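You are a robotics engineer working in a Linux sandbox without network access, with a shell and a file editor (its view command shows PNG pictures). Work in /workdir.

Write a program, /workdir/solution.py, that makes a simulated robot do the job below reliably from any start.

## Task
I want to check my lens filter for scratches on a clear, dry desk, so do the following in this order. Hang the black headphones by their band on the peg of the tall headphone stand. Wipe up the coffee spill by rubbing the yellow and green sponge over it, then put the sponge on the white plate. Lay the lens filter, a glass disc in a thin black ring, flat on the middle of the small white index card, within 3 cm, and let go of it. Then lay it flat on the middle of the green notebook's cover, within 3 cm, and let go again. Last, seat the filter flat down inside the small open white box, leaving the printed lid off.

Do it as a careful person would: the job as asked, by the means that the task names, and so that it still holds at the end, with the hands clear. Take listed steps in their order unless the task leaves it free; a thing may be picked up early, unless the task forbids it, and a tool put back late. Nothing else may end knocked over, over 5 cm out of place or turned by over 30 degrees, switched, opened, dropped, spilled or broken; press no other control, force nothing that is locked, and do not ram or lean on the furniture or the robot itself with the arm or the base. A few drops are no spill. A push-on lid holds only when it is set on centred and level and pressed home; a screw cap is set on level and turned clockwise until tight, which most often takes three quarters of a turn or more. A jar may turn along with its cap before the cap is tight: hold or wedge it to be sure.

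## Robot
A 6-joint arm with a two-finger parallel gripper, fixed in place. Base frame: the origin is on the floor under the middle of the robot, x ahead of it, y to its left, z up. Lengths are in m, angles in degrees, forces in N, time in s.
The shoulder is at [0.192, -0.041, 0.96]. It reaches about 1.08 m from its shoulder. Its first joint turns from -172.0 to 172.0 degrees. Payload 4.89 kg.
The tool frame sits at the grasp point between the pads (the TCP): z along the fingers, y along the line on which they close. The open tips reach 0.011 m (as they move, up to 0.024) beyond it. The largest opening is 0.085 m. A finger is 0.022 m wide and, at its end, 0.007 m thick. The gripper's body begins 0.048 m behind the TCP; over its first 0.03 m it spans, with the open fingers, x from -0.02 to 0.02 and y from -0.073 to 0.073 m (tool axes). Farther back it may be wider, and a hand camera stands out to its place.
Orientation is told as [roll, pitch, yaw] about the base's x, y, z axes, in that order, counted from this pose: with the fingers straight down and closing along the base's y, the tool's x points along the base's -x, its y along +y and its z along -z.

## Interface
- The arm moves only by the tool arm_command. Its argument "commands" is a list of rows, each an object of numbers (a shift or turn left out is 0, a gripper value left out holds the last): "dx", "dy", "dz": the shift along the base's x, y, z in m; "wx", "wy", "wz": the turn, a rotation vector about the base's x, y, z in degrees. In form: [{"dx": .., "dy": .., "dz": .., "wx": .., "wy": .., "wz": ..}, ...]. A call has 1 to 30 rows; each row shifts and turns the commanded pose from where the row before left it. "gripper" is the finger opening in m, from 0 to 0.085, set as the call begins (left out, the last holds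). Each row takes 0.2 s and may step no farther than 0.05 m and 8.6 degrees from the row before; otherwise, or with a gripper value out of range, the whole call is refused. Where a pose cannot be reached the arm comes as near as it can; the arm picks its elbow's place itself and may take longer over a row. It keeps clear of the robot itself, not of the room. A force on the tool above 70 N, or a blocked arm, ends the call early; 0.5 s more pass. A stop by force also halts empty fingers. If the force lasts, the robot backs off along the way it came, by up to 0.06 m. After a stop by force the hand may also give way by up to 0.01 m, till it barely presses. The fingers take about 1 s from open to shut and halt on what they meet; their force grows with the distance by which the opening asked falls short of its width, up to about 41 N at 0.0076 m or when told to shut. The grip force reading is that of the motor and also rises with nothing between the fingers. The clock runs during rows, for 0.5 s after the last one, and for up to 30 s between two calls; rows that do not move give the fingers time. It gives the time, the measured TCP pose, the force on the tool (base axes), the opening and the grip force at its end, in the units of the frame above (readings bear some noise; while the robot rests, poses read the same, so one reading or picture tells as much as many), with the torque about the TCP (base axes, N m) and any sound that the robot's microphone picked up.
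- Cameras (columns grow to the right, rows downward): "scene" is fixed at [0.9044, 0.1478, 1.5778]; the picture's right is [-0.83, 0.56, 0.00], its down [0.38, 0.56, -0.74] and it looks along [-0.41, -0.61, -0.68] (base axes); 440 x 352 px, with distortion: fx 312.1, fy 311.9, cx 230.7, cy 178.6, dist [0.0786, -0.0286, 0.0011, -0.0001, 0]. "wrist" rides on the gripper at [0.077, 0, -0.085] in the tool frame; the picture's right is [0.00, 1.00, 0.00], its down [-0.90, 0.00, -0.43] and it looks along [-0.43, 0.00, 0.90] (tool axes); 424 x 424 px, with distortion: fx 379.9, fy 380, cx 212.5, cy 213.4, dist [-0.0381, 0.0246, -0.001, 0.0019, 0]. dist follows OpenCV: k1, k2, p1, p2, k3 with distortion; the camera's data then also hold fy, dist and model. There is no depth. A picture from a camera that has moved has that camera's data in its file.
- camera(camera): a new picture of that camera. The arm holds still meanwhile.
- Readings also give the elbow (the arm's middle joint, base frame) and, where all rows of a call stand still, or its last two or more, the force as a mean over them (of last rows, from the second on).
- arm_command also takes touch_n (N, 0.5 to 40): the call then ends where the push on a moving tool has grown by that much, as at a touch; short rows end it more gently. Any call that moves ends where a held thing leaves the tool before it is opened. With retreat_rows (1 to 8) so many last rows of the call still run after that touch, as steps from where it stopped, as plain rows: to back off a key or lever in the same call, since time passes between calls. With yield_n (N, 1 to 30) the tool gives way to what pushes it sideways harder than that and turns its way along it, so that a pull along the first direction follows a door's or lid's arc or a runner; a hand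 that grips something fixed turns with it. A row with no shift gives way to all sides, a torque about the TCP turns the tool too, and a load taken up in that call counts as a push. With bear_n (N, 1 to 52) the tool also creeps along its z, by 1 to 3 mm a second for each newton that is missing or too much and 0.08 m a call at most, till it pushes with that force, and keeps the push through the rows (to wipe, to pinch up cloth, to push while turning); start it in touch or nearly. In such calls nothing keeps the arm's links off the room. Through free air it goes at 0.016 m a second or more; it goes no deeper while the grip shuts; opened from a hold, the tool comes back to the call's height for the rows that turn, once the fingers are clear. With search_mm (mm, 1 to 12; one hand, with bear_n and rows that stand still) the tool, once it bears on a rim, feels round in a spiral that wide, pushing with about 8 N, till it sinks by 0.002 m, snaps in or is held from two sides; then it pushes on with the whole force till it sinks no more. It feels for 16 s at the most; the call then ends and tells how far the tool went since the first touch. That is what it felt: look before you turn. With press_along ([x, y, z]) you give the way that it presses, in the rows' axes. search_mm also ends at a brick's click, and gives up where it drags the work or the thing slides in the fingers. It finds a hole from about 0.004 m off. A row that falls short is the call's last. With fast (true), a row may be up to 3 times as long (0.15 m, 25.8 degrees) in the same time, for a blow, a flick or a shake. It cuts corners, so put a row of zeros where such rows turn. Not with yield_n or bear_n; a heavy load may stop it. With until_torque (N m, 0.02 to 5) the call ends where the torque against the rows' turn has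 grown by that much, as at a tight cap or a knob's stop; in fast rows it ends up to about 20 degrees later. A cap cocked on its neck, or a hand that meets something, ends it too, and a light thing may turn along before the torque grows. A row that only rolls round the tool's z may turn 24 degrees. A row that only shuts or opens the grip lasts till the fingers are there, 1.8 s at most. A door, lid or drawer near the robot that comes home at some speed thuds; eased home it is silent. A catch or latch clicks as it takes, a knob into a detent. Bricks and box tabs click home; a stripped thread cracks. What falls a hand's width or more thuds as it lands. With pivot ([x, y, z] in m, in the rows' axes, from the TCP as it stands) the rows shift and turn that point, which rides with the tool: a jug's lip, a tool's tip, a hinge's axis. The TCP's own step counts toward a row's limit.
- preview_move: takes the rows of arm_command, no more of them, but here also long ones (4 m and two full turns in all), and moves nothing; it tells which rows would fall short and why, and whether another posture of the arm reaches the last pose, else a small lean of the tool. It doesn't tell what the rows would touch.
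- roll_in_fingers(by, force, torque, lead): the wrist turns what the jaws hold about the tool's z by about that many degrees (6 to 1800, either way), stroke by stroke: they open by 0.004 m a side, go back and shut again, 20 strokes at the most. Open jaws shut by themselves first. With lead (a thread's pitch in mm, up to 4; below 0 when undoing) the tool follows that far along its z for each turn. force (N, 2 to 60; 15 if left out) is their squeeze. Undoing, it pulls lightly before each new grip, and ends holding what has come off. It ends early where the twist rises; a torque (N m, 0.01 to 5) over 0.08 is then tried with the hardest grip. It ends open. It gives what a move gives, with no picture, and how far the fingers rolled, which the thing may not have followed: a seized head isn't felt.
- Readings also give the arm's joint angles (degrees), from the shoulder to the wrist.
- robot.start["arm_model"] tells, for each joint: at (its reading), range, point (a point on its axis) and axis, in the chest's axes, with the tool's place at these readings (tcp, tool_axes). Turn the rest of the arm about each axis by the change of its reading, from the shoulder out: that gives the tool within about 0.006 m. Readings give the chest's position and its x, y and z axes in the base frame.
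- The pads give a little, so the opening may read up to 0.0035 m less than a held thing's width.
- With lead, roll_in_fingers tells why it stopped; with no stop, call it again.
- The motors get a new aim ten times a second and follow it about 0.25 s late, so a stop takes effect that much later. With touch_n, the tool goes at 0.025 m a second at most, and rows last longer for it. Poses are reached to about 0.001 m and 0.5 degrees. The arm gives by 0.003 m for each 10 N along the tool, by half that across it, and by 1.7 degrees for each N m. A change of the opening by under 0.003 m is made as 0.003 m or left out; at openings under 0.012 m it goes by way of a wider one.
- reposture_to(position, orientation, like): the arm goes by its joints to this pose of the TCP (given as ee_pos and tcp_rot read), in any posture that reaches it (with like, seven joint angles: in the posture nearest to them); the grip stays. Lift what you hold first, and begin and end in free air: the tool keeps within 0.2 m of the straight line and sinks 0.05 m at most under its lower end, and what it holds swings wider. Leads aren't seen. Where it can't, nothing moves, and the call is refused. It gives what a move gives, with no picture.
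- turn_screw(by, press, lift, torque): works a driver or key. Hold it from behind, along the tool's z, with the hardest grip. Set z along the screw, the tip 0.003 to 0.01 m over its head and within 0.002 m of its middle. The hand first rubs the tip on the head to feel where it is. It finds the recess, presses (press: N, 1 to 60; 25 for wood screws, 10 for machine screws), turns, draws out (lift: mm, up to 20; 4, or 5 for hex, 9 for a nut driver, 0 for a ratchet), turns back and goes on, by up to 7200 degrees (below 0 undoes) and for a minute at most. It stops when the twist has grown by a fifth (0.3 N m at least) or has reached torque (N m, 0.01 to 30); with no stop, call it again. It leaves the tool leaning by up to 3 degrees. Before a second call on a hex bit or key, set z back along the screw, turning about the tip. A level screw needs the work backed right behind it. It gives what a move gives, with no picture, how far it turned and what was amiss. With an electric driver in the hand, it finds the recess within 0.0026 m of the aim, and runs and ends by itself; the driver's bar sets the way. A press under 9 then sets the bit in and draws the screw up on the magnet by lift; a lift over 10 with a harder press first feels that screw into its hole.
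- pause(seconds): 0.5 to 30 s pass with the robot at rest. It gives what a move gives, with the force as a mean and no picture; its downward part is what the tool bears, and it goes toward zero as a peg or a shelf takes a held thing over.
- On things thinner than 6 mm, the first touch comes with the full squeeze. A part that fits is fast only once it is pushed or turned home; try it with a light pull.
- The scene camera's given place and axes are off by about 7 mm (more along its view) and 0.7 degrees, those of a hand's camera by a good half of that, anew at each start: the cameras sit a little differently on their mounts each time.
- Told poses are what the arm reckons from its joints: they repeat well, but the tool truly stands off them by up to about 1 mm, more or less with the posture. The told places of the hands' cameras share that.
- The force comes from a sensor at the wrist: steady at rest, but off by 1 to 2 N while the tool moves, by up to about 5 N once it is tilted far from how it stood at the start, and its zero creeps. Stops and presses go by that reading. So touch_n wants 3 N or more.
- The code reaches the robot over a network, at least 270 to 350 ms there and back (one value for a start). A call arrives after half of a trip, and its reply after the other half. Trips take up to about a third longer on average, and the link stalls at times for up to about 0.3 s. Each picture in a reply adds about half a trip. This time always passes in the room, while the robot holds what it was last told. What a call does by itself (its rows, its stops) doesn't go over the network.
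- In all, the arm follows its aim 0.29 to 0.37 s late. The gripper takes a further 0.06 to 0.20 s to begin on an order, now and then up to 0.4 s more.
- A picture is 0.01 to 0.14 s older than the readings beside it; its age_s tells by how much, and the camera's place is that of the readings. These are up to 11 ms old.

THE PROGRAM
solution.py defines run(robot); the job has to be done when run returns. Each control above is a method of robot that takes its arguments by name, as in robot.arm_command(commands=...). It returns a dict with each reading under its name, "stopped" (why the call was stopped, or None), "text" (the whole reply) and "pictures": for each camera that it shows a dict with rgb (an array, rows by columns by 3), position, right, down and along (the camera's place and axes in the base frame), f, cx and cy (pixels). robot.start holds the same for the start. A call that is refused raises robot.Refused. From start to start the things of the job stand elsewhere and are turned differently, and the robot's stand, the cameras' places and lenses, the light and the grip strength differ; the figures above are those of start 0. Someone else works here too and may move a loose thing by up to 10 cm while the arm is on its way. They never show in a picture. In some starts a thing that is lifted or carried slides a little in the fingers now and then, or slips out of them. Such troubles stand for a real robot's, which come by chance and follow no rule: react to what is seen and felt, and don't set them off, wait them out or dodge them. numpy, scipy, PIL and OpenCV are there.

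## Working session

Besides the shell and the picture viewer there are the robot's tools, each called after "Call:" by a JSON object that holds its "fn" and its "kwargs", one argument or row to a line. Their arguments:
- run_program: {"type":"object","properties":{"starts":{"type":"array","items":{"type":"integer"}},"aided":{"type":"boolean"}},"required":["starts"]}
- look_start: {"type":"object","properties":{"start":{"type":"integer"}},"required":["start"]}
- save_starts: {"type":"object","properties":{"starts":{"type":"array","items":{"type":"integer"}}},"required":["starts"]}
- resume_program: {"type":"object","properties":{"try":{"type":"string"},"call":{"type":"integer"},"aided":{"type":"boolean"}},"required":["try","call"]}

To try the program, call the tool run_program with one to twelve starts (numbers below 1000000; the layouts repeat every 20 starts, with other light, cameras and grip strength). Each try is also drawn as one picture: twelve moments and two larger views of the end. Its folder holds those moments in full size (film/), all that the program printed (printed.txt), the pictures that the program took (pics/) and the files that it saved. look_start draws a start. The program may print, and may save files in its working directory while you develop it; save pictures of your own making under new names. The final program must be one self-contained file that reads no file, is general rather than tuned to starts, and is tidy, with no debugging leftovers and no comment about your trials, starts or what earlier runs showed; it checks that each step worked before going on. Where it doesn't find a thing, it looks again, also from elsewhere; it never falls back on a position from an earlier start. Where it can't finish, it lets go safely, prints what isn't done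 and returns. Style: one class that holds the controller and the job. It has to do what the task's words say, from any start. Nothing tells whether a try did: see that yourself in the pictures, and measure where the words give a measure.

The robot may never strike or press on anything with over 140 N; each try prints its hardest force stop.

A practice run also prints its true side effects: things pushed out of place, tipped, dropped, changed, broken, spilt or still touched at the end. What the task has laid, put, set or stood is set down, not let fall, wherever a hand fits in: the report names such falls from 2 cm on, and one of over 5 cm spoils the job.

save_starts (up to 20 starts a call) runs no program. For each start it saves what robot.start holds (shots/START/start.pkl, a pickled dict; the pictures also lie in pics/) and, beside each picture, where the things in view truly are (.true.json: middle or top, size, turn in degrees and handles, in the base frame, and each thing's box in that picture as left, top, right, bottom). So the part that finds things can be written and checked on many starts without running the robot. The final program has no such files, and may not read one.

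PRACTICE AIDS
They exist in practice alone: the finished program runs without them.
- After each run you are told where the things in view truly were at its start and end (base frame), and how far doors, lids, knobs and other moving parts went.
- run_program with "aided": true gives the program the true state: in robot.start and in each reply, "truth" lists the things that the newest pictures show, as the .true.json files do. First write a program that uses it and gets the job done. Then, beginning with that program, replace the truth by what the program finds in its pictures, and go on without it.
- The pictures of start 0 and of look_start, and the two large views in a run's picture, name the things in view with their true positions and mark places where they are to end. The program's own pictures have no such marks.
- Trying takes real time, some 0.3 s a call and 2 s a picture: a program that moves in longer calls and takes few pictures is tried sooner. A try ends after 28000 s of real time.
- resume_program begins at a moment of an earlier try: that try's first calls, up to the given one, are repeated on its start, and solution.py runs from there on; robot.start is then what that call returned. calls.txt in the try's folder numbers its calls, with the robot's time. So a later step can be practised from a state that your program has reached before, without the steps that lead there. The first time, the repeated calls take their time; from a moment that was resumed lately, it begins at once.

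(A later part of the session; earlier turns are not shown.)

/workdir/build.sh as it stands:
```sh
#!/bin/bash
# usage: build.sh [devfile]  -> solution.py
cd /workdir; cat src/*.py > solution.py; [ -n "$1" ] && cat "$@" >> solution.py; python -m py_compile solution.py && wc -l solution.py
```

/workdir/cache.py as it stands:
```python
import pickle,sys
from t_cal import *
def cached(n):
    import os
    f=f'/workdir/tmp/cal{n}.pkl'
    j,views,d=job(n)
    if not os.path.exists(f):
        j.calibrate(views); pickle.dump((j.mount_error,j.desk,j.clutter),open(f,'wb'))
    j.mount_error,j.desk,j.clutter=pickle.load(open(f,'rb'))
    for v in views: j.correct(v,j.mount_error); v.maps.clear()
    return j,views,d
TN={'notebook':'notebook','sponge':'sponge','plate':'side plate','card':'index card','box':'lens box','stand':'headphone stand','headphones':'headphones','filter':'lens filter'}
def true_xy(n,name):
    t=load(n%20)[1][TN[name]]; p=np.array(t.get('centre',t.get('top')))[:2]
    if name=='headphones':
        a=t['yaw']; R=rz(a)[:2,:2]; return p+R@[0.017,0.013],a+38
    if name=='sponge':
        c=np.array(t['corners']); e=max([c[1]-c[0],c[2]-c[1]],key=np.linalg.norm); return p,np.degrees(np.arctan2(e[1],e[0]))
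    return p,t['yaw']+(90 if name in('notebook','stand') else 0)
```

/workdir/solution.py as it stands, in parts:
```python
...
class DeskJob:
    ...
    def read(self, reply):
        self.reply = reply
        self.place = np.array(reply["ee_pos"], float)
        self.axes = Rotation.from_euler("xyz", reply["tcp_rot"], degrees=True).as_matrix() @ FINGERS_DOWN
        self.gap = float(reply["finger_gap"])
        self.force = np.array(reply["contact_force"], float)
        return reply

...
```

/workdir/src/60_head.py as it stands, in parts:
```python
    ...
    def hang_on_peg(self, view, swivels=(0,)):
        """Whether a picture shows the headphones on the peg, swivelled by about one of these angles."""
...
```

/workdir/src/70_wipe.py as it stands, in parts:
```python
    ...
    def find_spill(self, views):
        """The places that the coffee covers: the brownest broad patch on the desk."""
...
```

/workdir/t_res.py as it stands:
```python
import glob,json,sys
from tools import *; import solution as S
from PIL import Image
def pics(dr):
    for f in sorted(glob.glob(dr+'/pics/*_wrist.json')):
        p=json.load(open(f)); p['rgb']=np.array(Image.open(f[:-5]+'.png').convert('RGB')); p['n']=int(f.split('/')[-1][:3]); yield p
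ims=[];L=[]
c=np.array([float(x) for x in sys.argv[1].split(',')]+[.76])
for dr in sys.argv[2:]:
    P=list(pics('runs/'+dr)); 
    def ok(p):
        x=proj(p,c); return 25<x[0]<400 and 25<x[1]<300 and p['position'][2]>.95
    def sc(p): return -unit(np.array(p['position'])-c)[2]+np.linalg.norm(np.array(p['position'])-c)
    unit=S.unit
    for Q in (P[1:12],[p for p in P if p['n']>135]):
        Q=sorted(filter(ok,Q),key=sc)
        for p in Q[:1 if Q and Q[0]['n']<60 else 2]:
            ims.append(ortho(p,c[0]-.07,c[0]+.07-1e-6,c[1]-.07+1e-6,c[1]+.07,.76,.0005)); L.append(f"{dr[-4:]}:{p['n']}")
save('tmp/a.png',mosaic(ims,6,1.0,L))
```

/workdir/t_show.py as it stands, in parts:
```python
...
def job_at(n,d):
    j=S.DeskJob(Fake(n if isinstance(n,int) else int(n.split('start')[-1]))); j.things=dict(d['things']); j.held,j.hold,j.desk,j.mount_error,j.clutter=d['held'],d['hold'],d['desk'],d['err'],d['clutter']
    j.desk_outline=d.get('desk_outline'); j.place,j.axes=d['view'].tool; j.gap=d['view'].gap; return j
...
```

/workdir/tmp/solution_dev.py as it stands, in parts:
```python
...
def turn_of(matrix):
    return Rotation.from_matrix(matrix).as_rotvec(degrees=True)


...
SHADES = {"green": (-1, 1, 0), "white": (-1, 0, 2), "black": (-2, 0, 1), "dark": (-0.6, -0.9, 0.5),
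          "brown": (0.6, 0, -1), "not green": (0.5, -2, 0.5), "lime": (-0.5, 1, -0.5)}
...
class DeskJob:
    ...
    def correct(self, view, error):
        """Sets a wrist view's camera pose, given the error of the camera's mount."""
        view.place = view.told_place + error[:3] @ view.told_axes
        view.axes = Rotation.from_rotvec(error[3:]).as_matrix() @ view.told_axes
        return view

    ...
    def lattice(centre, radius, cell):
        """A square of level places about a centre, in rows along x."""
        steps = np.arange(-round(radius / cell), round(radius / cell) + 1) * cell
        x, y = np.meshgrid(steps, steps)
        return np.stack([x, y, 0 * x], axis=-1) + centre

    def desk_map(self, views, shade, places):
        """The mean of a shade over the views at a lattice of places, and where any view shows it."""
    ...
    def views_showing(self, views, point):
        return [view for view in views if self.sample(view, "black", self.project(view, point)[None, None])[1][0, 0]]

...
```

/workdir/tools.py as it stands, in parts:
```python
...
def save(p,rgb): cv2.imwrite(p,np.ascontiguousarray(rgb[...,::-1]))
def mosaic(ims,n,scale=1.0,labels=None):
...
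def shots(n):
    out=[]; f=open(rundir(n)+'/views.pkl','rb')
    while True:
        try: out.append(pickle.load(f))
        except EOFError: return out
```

Call:
{"fn": "run_program", "kwargs": {
  "starts": [551,571,541,564,550,542,547,555],
  "aided": true
}}

```text
start 551: the program ran to its end; ended at 464 s after 189 calls; force stops 0; side effects: none; picture: runs/042_start551/film.png
truly, at the start (base frame, m): headphones middle [0.149, -0.824, 0.802], turned -135.0 degrees; headphone stand top [0.634, -0.506, 1.036], turned -135.0 degrees; sponge middle [0.657, -0.008, 0.776]; side plate middle [0.738, -0.336, 0.77], turned 133.0 degrees; lens filter middle [0.04, -0.615, 0.763], turned 54.0 degrees; index card middle [0.354, -0.594, 0.761], turned -135.0 degrees; notebook middle [0.457, -0.399, 0.766], turned 110.0 degrees; lens box top [0.233, -0.549, 0.764], turned 89.0 degrees; filter box middle [0.233, -0.549, 0.775], turned 89.0 degrees
truly, at the end (base frame, m): headphones middle [0.618, -0.491, 0.94], turned -139.0 degrees; headphone stand top [0.634, -0.506, 1.036], turned -135.0 degrees; sponge middle [0.738, -0.337, 0.782]; side plate middle [0.738, -0.336, 0.77], turned 133.0 degrees; lens filter middle [0.233, -0.549, 0.767], turned 115.0 degrees; index card middle [0.354, -0.594, 0.761], turned -135.0 degrees; notebook middle [0.457, -0.4, 0.766], turned 110.0 degrees; lens box top [0.233, -0.549, 0.764], turned 89.0 degrees
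truly, parts that move: microphone turns from -90 (shut) to 90 (open) degrees: -0 at the start, -0 to -0 on the way, -0 at the end; caps lock key slides from 0 (shut) to 4 (open) mm: -0 at the start, -0 to -0 on the way, -0 at the end; curved monitor turns from -8 (shut) to 14 (open) degrees: -0 at the start, -0 to -0 on the way, -0 at the end; shift key slides from 0 (shut) to 4 (open) mm: -0 at the start, -0 to -0 on the way, -0 at the end; space key slides from 0 (shut) to 4 (open) mm: -0 at the start, -0 to -0 on the way, -0 at the end; function five key slides from 0 (shut) to 4 (open) mm: -0 at the start, -0 to -0 on the way, -0 at the end; function four key slides from 0 (shut) to 4 (open) mm: -0 at the start, -0 to -0 on the way, -0 at the end; function six key slides from 0 (shut) to 4 (open) mm: -0 at the start, -0 to -0 on the way, -0 at the end
All steps are done.

start 571: the program ran to its end; ended at 453 s after 187 calls; force stops 0; side effects: none; picture: runs/042_start571/film.png
truly, at the start (base frame, m): headphones middle [0.149, -0.824, 0.802], turned -135.0 degrees; headphone stand top [0.634, -0.506, 1.036], turned -135.0 degrees; sponge middle [0.657, -0.008, 0.776]; side plate middle [0.738, -0.336, 0.77], turned 133.0 degrees; lens filter middle [0.04, -0.615, 0.763], turned 54.0 degrees; index card middle [0.354, -0.594, 0.761], turned -135.0 degrees; notebook middle [0.457, -0.399, 0.766], turned 110.0 degrees; lens box top [0.233, -0.549, 0.764], turned 89.0 degrees; filter box middle [0.233, -0.549, 0.775], turned 89.0 degrees
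truly, at the end (base frame, m): headphones middle [0.618, -0.491, 0.94], turned -139.0 degrees; headphone stand top [0.634, -0.506, 1.036], turned -135.0 degrees; sponge middle [0.741, -0.34, 0.782]; side plate middle [0.738, -0.336, 0.77], turned 133.0 degrees; lens filter middle [0.233, -0.55, 0.767], turned 144.0 degrees; index card middle [0.354, -0.594, 0.761], turned -135.0 degrees; notebook middle [0.455, -0.403, 0.766], turned 110.0 degrees; lens box top [0.233, -0.549, 0.764], turned 89.0 degrees
truly, parts that move: curved monitor turns from -8 (shut) to 14 (open) degrees: -0 at the start, -0 to -0 on the way, -0 at the end; space key slides from 0 (shut) to 4 (open) mm: -0 at the start, -0 to -0 on the way, -0 at the end; function five key slides from 0 (shut) to 4 (open) mm: -0 at the start, -0 to -0 on the way, -0 at the end; function four key slides from 0 (shut) to 4 (open) mm: -0 at the start, -0 to -0 on the way, -0 at the end; function six key slides from 0 (shut) to 4 (open) mm: -0 at the start, -0 to -0 on the way, -0 at the end; function three key slides from 0 (shut) to 4 (open) mm: -0 at the start, -0 to -0 on the way, -0 at the end; function seven key slides from 0 (shut) to 4 (open) mm: -0 at the start, -0 to -0 on the way, -0 at the end; function nine key slides from 0 (shut) to 4 (open) mm: -0 at the start, -0 to -0 on the way, -0 at the end
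All steps are done.

start 541: the program ran to its end; ended at 451 s after 191 calls; force stops 0; side effects: none; picture: runs/042_start541/film.png
truly, at the start (base frame, m): headphones middle [0.29, -0.824, 0.802], turned -135.0 degrees; headphone stand top [0.775, -0.506, 1.036], turned -135.0 degrees; sponge middle [0.793, -0.045, 0.776]; side plate middle [0.854, -0.313, 0.77], turned -37.0 degrees; lens filter middle [0.31, -0.599, 0.763], turned -82.0 degrees; index card middle [0.495, -0.594, 0.761], turned -135.0 degrees; notebook middle [0.505, -0.336, 0.766], turned -62.0 degrees; lens box top [0.414, -0.523, 0.764], turned 132.0 degrees
truly, at the end (base frame, m): headphones middle [0.756, -0.486, 0.94], turned -131.0 degrees; headphone stand top [0.775, -0.506, 1.036], turned -135.0 degrees; sponge middle [0.855, -0.316, 0.782]; side plate middle [0.854, -0.313, 0.77], turned -37.0 degrees; lens filter middle [0.414, -0.523, 0.767], turned -91.0 degrees; index card middle [0.495, -0.594, 0.761], turned -135.0 degrees; notebook middle [0.505, -0.336, 0.766], turned -62.0 degrees; lens box top [0.414, -0.523, 0.764], turned 132.0 degrees
truly, parts that move: function three key slides from 0 (shut) to 4 (open) mm: -0 at the start, -0 to -0 on the way, -0 at the end; function two key slides from 0 (shut) to 4 (open) mm: -0 at the start, -0 to -0 on the way, -0 at the end; function one key slides from 0 (shut) to 4 (open) mm: -0 at the start, -0 to -0 on the way, -0 at the end; escape key slides from 0 (shut) to 4 (open) mm: -0 at the start, -0 to -0 on the way, -0 at the end; two key slides from 0 (shut) to 4 (open) mm: -0 at the start, -0 to -0 on the way, -0 at the end; function five key slides from 0 (shut) to 4 (open) mm: -0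 at the start, -0 to -0 on the way, -0 at the end; function four key slides from 0 (shut) to 4 (open) mm: -0 at the start, -0 to -0 on the way, -0 at the end; function six key slides from 0 (shut) to 4 (open) mm: -0 at the start, -0 to -0 on the way, -0 at the end
All steps are done.

start 564: the program ran to its end; ended at 451 s after 187 calls; force stops 0; side effects: none; picture: runs/042_start564/film.png
truly, at the start (base frame, m): headphones middle [0.148, -0.824, 0.802], turned -135.0 degrees; headphone stand top [0.634, -0.506, 1.036], turned -135.0 degrees; sponge middle [0.598, -0.033, 0.776]; side plate middle [0.771, -0.318, 0.77], turned -135.0 degrees; lens filter middle [0.033, -0.63, 0.763], turned -58.0 degrees; index card middle [0.309, -0.532, 0.761], turned -126.0 degrees; notebook middle [0.418, -0.343, 0.766], turned -30.0 degrees; lens box top [0.187, -0.478, 0.764], turned 27.0 degrees; filter box middle [0.187, -0.478, 0.775], turned 27.0 degrees
truly, at the end (base frame, m): headphones middle [0.618, -0.489, 0.94], turned -140.0 degrees; headphone stand top [0.634, -0.506, 1.036], turned -135.0 degrees; sponge middle [0.771, -0.32, 0.782]; side plate middle [0.771, -0.318, 0.77], turned -135.0 degrees; lens filter middle [0.187, -0.477, 0.767], turned -49.0 degrees; index card middle [0.309, -0.533, 0.761], turned -126.0 degrees; notebook middle [0.411, -0.349, 0.766], turned -28.0 degrees; lens box top [0.187, -0.478, 0.764], turned 27.0 degrees
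truly, parts that move: microphone turns from -90 (shut) to 90 (open) degrees: -0 at the start, -0 to -0 on the way, -0 at the end; curved monitor turns from -8 (shut) to 14 (open) degrees: -0 at the start, -0 to -0 on the way, -0 at the end; shift key slides from 0 (shut) to 4 (open) mm: -0 at the start, -0 to -0 on the way, -0 at the end; space key slides from 0 (shut) to 4 (open) mm: -0 at the start, -0 to -0 on the way, -0 at the end; function five key slides from 0 (shut) to 4 (open) mm: -0 at the start, -0 to -0 on the way, -0 at the end; function four key slides from 0 (shut) to 4 (open) mm: -0 at the start, -0 to -0 on the way, -0 at the end; function six key slides from 0 (shut) to 4 (open) mm: -0 at the start, -0 to -0 on the way, -0 at the end; function three key slides from 0 (shut) to 4 (open) mm: -0 at the start, -0 to -0 on the way, -0 at the end
All steps are done.

start 550: the program ran to its end; ended at 455 s after 184 calls; force stops 0; side effects: none; picture: runs/042_start550/film.png
truly, at the start (base frame, m): headphones middle [0.149, -0.753, 0.802], turned -135.0 degrees; headphone stand top [0.634, -0.435, 1.036], turned -135.0 degrees; sponge middle [0.688, 0.062, 0.776]; side plate middle [0.717, -0.212, 0.77], turned 142.0 degrees; lens filter middle [0.069, -0.486, 0.763], turned -66.0 degrees; index card middle [0.292, -0.534, 0.761], turned -167.0 degrees; notebook middle [0.408, -0.282, 0.766], turned -164.0 degrees; lens box top [0.192, -0.383, 0.764], turned 101.0 degrees; microphone middle [-0.304, -0.62, 1.199], turned to -0.0 degrees (shut -90.0, open 90.0)
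truly, at the end (base frame, m): headphones middle [0.616, -0.417, 0.94], turned -139.0 degrees; headphone stand top [0.634, -0.435, 1.036], turned -135.0 degrees; sponge middle [0.717, -0.213, 0.782]; side plate middle [0.717, -0.212, 0.77], turned 142.0 degrees; lens filter middle [0.193, -0.383, 0.767], turned -134.0 degrees; index card middle [0.294, -0.533, 0.761], turned -166.0 degrees; notebook middle [0.407, -0.283, 0.766], turned -164.0 degrees; lens box top [0.192, -0.383, 0.764], turned 101.0 degrees
truly, parts that move: microphone turns from -90 (shut) to 90 (open) degrees: -0 at the start, -0 to -0 on the way, -0 at the end; escape key slides from 0 (shut) to 4 (open) mm: -0 at the start, -0 to -0 on the way, -0 at the end; backtick key slides from 0 (shut) to 4 (open) mm: -0 at the start, -0 to -0 on the way, -0 at the end; tab key slides from 0 (shut) to 4 (open) mm: -0 at the start, -0 to -0 on the way, -0 at the end; curved monitor turns from -8 (shut) to 14 (open) degrees: -0 at the start, -0 to -0 on the way, -0 at the end; shift key slides from 0 (shut) to 4 (open) mm: -0 at the start, -0 to -0 on the way, -0 at the end; space key slides from 0 (shut) to 4 (open) mm: -0 at the start, -0 to -0 on the way, -0 at the end; function five key slides from 0 (shut) to 4 (open) mm: -0 at the start, -0 to -0 on the way, -0 at the end
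All steps are done.

start 542: the program ran to its end; ended at 421 s after 180 calls; force stops 0; side effects: none; picture: runs/042_start542/film.png
truly, at the start (base frame, m): headphones middle [0.113, -0.859, 0.802], turned -135.0 degrees; headphone stand top [0.598, -0.542, 1.036], turned -135.0 degrees; sponge middle [0.574, -0.137, 0.776]; side plate middle [0.673, -0.317, 0.77], turned -47.0 degrees; lens filter middle [0.017, -0.642, 0.763], turned 127.0 degrees; index card middle [0.276, -0.59, 0.761], turned 100.0 degrees; notebook middle [0.395, -0.391, 0.766], turned 72.0 degrees; lens box top [0.151, -0.472, 0.764], turned -158.0 degrees
truly, at the end (base frame, m): headphones middle [0.582, -0.525, 0.94], turned -140.0 degrees; headphone stand top [0.598, -0.542, 1.036], turned -135.0 degrees; sponge middle [0.674, -0.317, 0.782]; side plate middle [0.673, -0.317, 0.77], turned -47.0 degrees; lens filter middle [0.151, -0.472, 0.767], turned 107.0 degrees; index card middle [0.276, -0.59, 0.761], turned 100.0 degrees; notebook middle [0.395, -0.391, 0.766], turned 72.0 degrees; lens box top [0.151, -0.472, 0.764], turned -158.0 degrees
truly, parts that move: function four key slides from 0 (shut) to 4 (open) mm: -0 at the start, -0 to -0 on the way, -0 at the end; function three key slides from 0 (shut) to 4 (open) mm: -0 at the start, -0 to -0 on the way, -0 at the end; function two key slides from 0 (shut) to 4 (open) mm: -0 at the start, -0 to -0 on the way, -0 at the end; function one key slides from 0 (shut) to 4 (open) mm: -0 at the start, -0 to -0 on the way, -0 at the end; escape key slides from 0 (shut) to 4 (open) mm: -0 at the start, -0 to -0 on the way, -0 at the end; three key slides from 0 (shut) to 4 (open) mm: -0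 at the start, -0 to -0 on the way, -0 at the end; function five key slides from 0 (shut) to 4 (open) mm: -0 at the start, -0 to -0 on the way, -0 at the end; function six key slides from 0 (shut) to 4 (open) mm: -0 at the start, -0 to -0 on the way, -0 at the end
All steps are done.

start 547: the program ran to its end; ended at 463 s after 200 calls; force stops 0; side effects: none; picture: runs/042_start547/film.png
truly, at the start (base frame, m): headphones middle [0.184, -0.859, 0.802], turned -135.0 degrees; headphone stand top [0.669, -0.542, 1.036], turned -135.0 degrees; sponge middle [0.639, -0.054, 0.776]; side plate middle [0.782, -0.383, 0.77], turned 130.0 degrees; lens filter middle [0.155, -0.602, 0.763], turned -43.0 degrees; index card middle [0.369, -0.642, 0.761], turned 119.0 degrees; notebook middle [0.504, -0.45, 0.766], turned -61.0 degrees; lens box top [0.291, -0.495, 0.764], turned -51.0 degrees; filter box middle [0.291, -0.495, 0.775], turned -51.0 degrees; headphone stand middle [0.672, -0.544, 0.901], turned -135.0 degrees
truly, at the end (base frame, m): headphones middle [0.656, -0.527, 0.94], turned -140.0 degrees; headphone stand top [0.669, -0.542, 1.036], turned -135.0 degrees; sponge middle [0.784, -0.387, 0.782]; side plate middle [0.782, -0.383, 0.77], turned 130.0 degrees; lens filter middle [0.292, -0.495, 0.767], turned -8.0 degrees; index card middle [0.369, -0.642, 0.761], turned 118.0 degrees; notebook middle [0.502, -0.457, 0.766], turned -61.0 degrees; lens box top [0.291, -0.495, 0.764], turned -51.0 degrees
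truly, parts that move: function five key slides from 0 (shut) to 4 (open) mm: -0 at the start, -0 to -0 on the way, -0 at the end; function four key slides from 0 (shut) to 4 (open) mm: -0 at the start, -0 to -0 on the way, -0 at the end; function six key slides from 0 (shut) to 4 (open) mm: -0 at the start, -0 to -0 on the way, -0 at the end; function three key slides from 0 (shut) to 4 (open) mm: -0 at the start, -0 to -0 on the way, -0 at the end; function seven key slides from 0 (shut) to 4 (open) mm: -0 at the start, -0 to -0 on the way, -0 at the end; function two key slides from 0 (shut) to 4 (open) mm: -0 at the start, -0 to -0 on the way, -0 at the end; curved monitor turns from -8 (shut) to 14 (open) degrees: -0 at the start, -0 to -0 on the way, -0 at the end; monitor swivel turns from -15 (shut) to 15 (open) degrees: 0 at the start, 0 to 0 on the way, 0 at the end
All steps are done.

start 555: the program ran to its end; ended at 431 s after 180 calls; force stops 0; side effects: none; picture: runs/042_start555/film.png
truly, at the start (base frame, m): headphones middle [0.637, -0.578, 0.802], turned -90.0 degrees; headphone stand top [0.756, -0.01, 1.036], turned -90.0 degrees; sponge middle [0.439, 0.451, 0.776]; side plate middle [0.682, 0.192, 0.77], turned -96.0 degrees; lens filter middle [0.365, -0.529, 0.763], turned 92.0 degrees; index card middle [0.601, -0.304, 0.761], turned 79.0 degrees; notebook middle [0.572, -0.074, 0.766], turned 172.0 degrees; lens box top [0.476, -0.272, 0.764], turned 177.0 degrees; microphone middle [0.224, -0.803, 1.199], turned to -0.0 degrees (shut -90.0, open 90.0); backtick key middle [0.44, -0.621, 0.792], slid to -0.0 (shut 0.0, open 0.004); escape key middle [0.463, -0.616, 0.795], slid to -0.0 (shut 0.0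, open 0.004); tab key middle [0.423, -0.63, 0.79], slid to -0.0 (shut 0.0, open 0.004); caps lock key middle [0.405, -0.636, 0.788], slid to -0.0 (shut 0.0, open 0.004); one key middle [0.444, -0.64, 0.792], slid to -0.0 (shut 0.0, open 0.004); control key middle [0.367, -0.639, 0.785], slid to -0.0 (shut 0.0, open 0.004); shift key middle [0.387, -0.645, 0.787], slid to -0.0 (shut 0.0, open 0.004)
truly, at the end (base frame, m): headphones middle [0.732, -0.011, 0.94], turned -94.0 degrees; headphone stand top [0.756, -0.01, 1.036], turned -90.0 degrees; sponge middle [0.683, 0.193, 0.782]; side plate middle [0.682, 0.192, 0.77], turned -96.0 degrees; lens filter middle [0.477, -0.271, 0.767], turned 71.0 degrees; index card middle [0.601, -0.304, 0.761], turned 80.0 degrees; notebook middle [0.572, -0.074, 0.766], turned 172.0 degrees; lens box top [0.476, -0.272, 0.764], turned 177.0 degrees
truly, parts that move: microphone turns from -90 (shut) to 90 (open) degrees: -0 at the start, -0 to -0 on the way, -0 at the end; backtick key slides from 0 (shut) to 4 (open) mm: -0 at the start, -0 to -0 on the way, -0 at the end; escape key slides from 0 (shut) to 4 (open) mm: -0 at the start, -0 to -0 on the way, -0 at the end; tab key slides from 0 (shut) to 4 (open) mm: -0 at the start, -0 to -0 on the way, -0 at the end; caps lock key slides from 0 (shut) to 4 (open) mm: -0 at the start, -0 to -0 on the way, -0 at the end; one key slides from 0 (shut) to 4 (open) mm: -0 at the start, -0 to -0 on the way, -0 at the end; control key slides from 0 (shut) to 4 (open) mm: -0 at the start, -0 to -0 on the way, -0 at the end; shift key slides from 0 (shut) to 4 (open) mm: -0 at the start, -0 to -0 on the way, -0 at the end
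All steps are done.
```

```bash
cd /workdir && ./build.sh && python audit.py 042 | cut -c1-200; for d in runs/042_*; do echo $d $(grep -h "hang_on_peg" $d/log.txt | grep -v "^PIC" | tail -6 | awk '{printf "%s %s %s | ", $2,$3,$4}') $(grep "  hang_on_peg" $d/log.txt | tail -1); grep -h "still_hanging" $d/log.txt | grep -v PIC | grep -v "  fit" | cut -c1-150; done; python t_res.py 0.52,-0.28 042_start551 042_start571
```

```text
1785 solution.py
541 {'grip band': 1, 'grip sponge': 1, 'wipe': 1, 'left 0': 1, 'lead': 1, 'grip filter': 3} ['card 1mm dz1', 'note 3mm dz0', 'box 0mm dz0']
542 {'grip band': 1, 'grip sponge': 1, 'wipe': 2, 'left 0': 1, 'grip filter': 3} ['card 1mm dz1', 'note 2mm dz0', 'box 0mm dz0']
547 {'grip band': 1, 'grip sponge': 1, 'wipe': 2, 'left 0': 1, 'lead': 1, 'grip filter': 3} ['card 1mm dz1', 'note 4mm dz0', 'box 1mm dz0']
      notice plate None  0  
      weak still_there 0.0 0.0 shift [0. 0. 0.] turn [0. 0. 0.] plate lay_sponge
      weak still_there 0.71 0.33 shift [0.5 0.1 0. ] turn [ 0.  0. -0.] notebook lay_filter
550 {'grip band': 1, 'grip sponge': 1, 'wipe': 2, 'left 0': 1, 'grip filter': 3} ['card 1mm dz1', 'note 3mm dz0', 'box 1mm dz0']
551 {'grip band': 1, 'grip sponge': 1, 'wipe': 2, 'left 0': 1, 'grip filter': 3} ['card 1mm dz1', 'note 4mm dz0', 'box 0mm dz0']
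      weak still_there 0.0 0.0 shift [0. 0. 0.] turn [0. 0. 0.] plate lay_sponge
555 {'grip band': 1, 'grip sponge': 1, 'wipe': 1, 'left 0': 1, 'grip filter': 3} ['card 0mm dz1', 'note 4mm dz0', 'box 1mm dz0']
564 {'grip band': 1, 'grip sponge': 1, 'wipe': 2, 'left 0': 1, 'grip filter': 3} ['card 1mm dz1', 'note 2mm dz0', 'box 1mm dz0']
      weak still_there 0.74 0.2 shift [0.4 1.7 0. ] turn [0.  0.  1.2] headphones close_on
      weak still_there 0.72 0.7 shift [-0.5  1.1  0. ] turn [0.  0.  0.5] sponge close_on
      weak still_there 0.0 0.0 shift [0. 0. 0.] turn [0. 0. 0.] plate lay_sponge
      notice notebook 0.0112  62  
571 {'grip band': 1, 'grip sponge': 1, 'wipe': 2, 'left 0': 1, 'grip filter': 3} ['card 1mm dz1', 'note 3mm dz0', 'box 1mm dz0']
      weak still_there 0.0 0.0 shift [0. 0. 0.] turn [0. 0. 0.] plate lay_sponge
runs/042_start541 True [-3. 1. | True [ 1. | True [-0. -1. | hang_on_peg True [-0. -1. 1.] [ 0.001 -0. -0.001]
283.8 grip<look_out<<genexpr><<genexpr><still_hanging 4 {'gripper': 0.085} p [ 0.3258 -0.3972  1.2343] F [1.1, 0.2, 0.6] gap 0.0851 0.0 q [-96 -11  95
runs/042_start542 True [-4. -1. | True [ 2. | hang_on_peg True [ 2. -1. 2.] [ 0.001 0. -0.001]
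runs/042_start547 True [-7. 1. | True [ 2. | True [ 0. | hang_on_peg True [ 0. -2. 2.] [ 0.003 -0.002 -0.001]
304.9 grip<look_out<<genexpr><<genexpr><still_hanging 4 {'gripper': 0.085} p [ 0.2806 -0.4214  1.2285] F [-2.8, 0.5, -0.4] gap 0.0849 0.1 q [-102  -10
runs/042_start550 True [-1. 4. | True [-0. -3. | hang_on_peg True [-0. -3. 8.] [ 0.008 0.003 -0.004]
runs/042_start551 True [-1. 4. | True [ 2. | hang_on_peg True [ 2. -2. 4.] [ 0.003 -0. -0.002]
runs/042_start555 True [-2. 2. | True [2. 0. | hang_on_peg True [2. 0. 4.] [ 0.001 0.001 -0.002]
runs/042_start564 True [0. 4. | True [-0. -4. | hang_on_peg True [-0. -4. 7.] [ 0.007 -0.001 -0.002]
runs/042_start571 True [-0. 4. | True [ 1. | hang_on_peg True [ 1. -2. 4.] [ 0.003 -0.001 -0.002]
```

View /workdir/tmp/a.png

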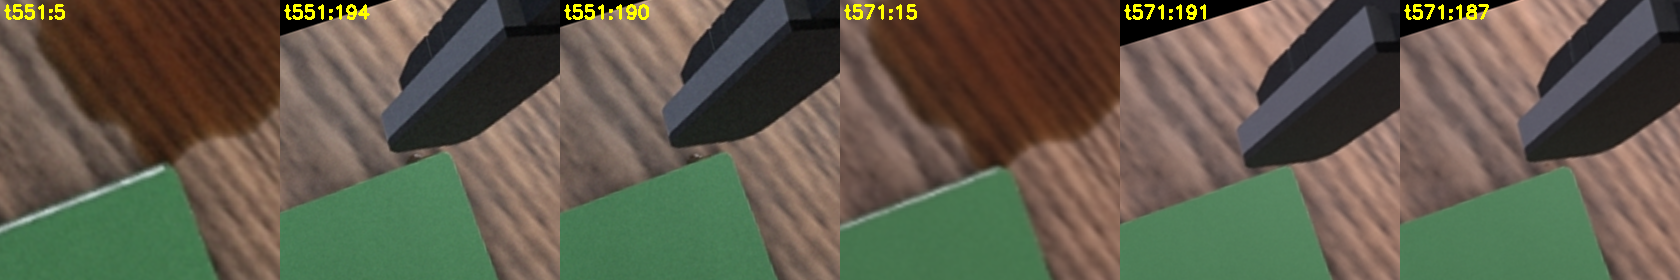

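```bash
cd /workdir && cat > t_left2.py <<'E'
import sys
from t_dims import *
from t_show import job_at
ims=[];L=[]
for n in [int(a) for a in sys.argv[1:]]:
    D=shots(n); K=[d for d in D if 'coffee_left' in d['who']]
    j=job_at(n,K[0]); V0=[j.correct(x['view'],j.mount_error) for x in D[:13]]
    for v in V0: v.maps={}
    j0=job_at(n,D[13]); spill=j0.find_spill(V0); c=spill.mean(0); P=j.lattice(c,.12,.0007)
    V=[d['view'] for d in K]
    for v in V: v.maps={}
    S.SHADES.update(R=(1,0,0),G=(0,1,0),B=(0,0,1))
    im=np.dstack([np.exp(j.desk_map(V,k,P)[0])-12 for k in 'RGB']); ims.append(np.ascontiguousarray(np.uint8(np.clip(im,0,255)))); L.append(str(n))
save('tmp/b.png',mosaic(ims,4,1.0,L))
E
python t_left2.py 551 571 541 564 550 542 547 555
```

```text
(no output)
```

View /workdir/tmp/b.png

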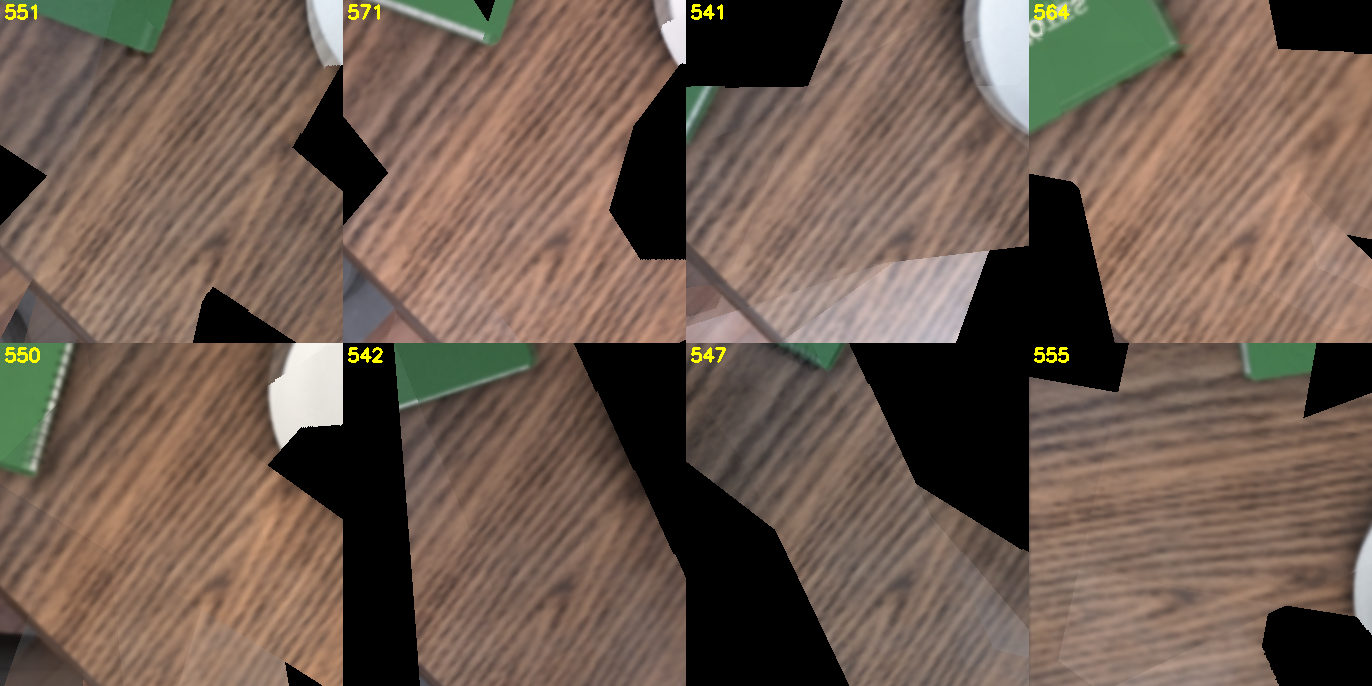

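```bash
cd /workdir && cat > t_hp.py <<'E'
from t_dims import *
from t_show import job_at
for n in [551,571,541,564,550,542,547,555]:
    D=shots(n); out=[]
    for k in (9,12):
        j=job_at(n,D[-1]); v=j.correct(D[k]['view'],j.mount_error); v.maps={}
        out.append(bool(j.hang_on_peg(v,(0,-15,15,-30,30))))
    print(n,'empty stand ->',out)
D=shots('/workdir/runs/041_start551')
for k in range(30,len(D)):
    j=job_at(551,D[k]); v=D[k]['view']; v.maps={}; b=j.things['headphones']
    if not j.views_showing([v],b[0]+0.03*S.UP): continue
    r=j.hang_on_peg(v,(0,-15,15,-30,30)); print(k,r,np.round(S.turn_of(j.things['headphones'][1]@b[1].T)))
E
python t_hp.py
```

```text
551 empty stand -> [False, False]
571 empty stand -> [False, False]
541 empty stand -> [False, False]
564 empty stand -> [False, False]
550 empty stand -> [False, False]
542 empty stand -> [False, False]
547 empty stand -> [False, False]
555 empty stand -> [False, False]
```

```bash
cd /workdir && ./build.sh && awk 'length>120' solution.py; grep -n "#" solution.py | grep -v "# -----" | cut -c1-130; grep -n "open(\|pickle\|truth\|print(\|^class \|^import\|^from" solution.py; sed -n 1,22p solution.py; python - <<'E'
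import ast,re
s=open('/workdir/solution.py').read(); t=ast.parse(s)
names=[n.name for n in ast.walk(t) if isinstance(n,ast.FunctionDef)]+[x.id for n in t.body if isinstance(n,ast.Assign) for tt in n.targets for x in ast.walk(tt) if isinstance(x,ast.Name)]
print('unused:',[n for n in names if len(re.findall(r'\b'+n+r'\b',s))<2])
E
rm -rf src_042; cp -r src src_042; md5sum solution.py
```

```text
1785 solution.py
16:# The arm's links (m) and the joint ranges that keep it clear of itself and its mast (degrees).
22:# The wrist camera in the tool frame: its place and its right, down and viewing axes.
182:# The lying headphones, x toward the band's crown. Band: angle, radius and height of its middle line;
183:# its bare and padded sections: angles, pieces, thickness and width; cups: middle and heading;
184:# crown: the place that rests on the peg, with x upward when they hang and z across the band.
191:# The stand, x from the peg's free end toward the post.
199:# Weights on the logarithms of red, green and blue that make a colour stand out from the wooden desk.
203:# The small motions (m, degrees) by which a fit may move a thing: any, and those along the desk.
207:# How far (m) the rounds of a fit look for edges, from a good guess and from a rough one.
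271:# What other things may lie on: the half sizes of the surface, and its height over the desk.
275:# The shade in which the filter's ring stands out from what lies under it, by what step, and how much of it.
2:import itertools
3:from types import SimpleNamespace as Record
5:import cv2
6:import numpy as np
7:from scipy import ndimage
8:from scipy.optimize import least_squares
9:from scipy.spatial import ConvexHull, cKDTree
10:from scipy.spatial.transform import Rotation
280:class DeskJob:
1085:        print(f"The hand lost the {self.held}.")
1778:                print(f"Not done: {', '.join(name for name, _ in steps[done:])} ({trouble}).")
1781:        print("All steps are done." if self.still_hanging() else "Not done: the headphones are not seen on the peg.")
"""Hang up the headphones, wipe up the spill, and take the lens filter to card, notebook and box."""
import itertools
from types import SimpleNamespace as Record

import cv2
import numpy as np
from scipy import ndimage
from scipy.optimize import least_squares
from scipy.spatial import ConvexHull, cKDTree
from scipy.spatial.transform import Rotation

UP = np.array([0.0, 0.0, 1.0])
FINGERS_DOWN = np.diag([-1.0, 1.0, -1.0])
ROW_KEYS = ("dx", "dy", "dz", "wx", "wy", "wz")

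# The arm's links (m) and the joint ranges that keep it clear of itself and its mast (degrees).
UPPER_ARM, FOREARM, SIDE_OFFSET, WRIST_LINK, TOOL_LENGTH = 0.425, 0.392, 0.134, 0.1, 0.242
JOINT_LOW = np.array([-109.5, -50.0, 12.0, -55.0, 25.0, -170.0])
JOINT_HIGH = np.array([165.0, 100.0, 156.0, 268.0, 155.0, 170.0])
OPEN = 0.085

# The wrist camera in the tool frame: its place and its right, down and viewing axes.
unused: ['run', '__init__']
9bd4faaf4857a9501b1049bdeb2a98e8  solution.py
```

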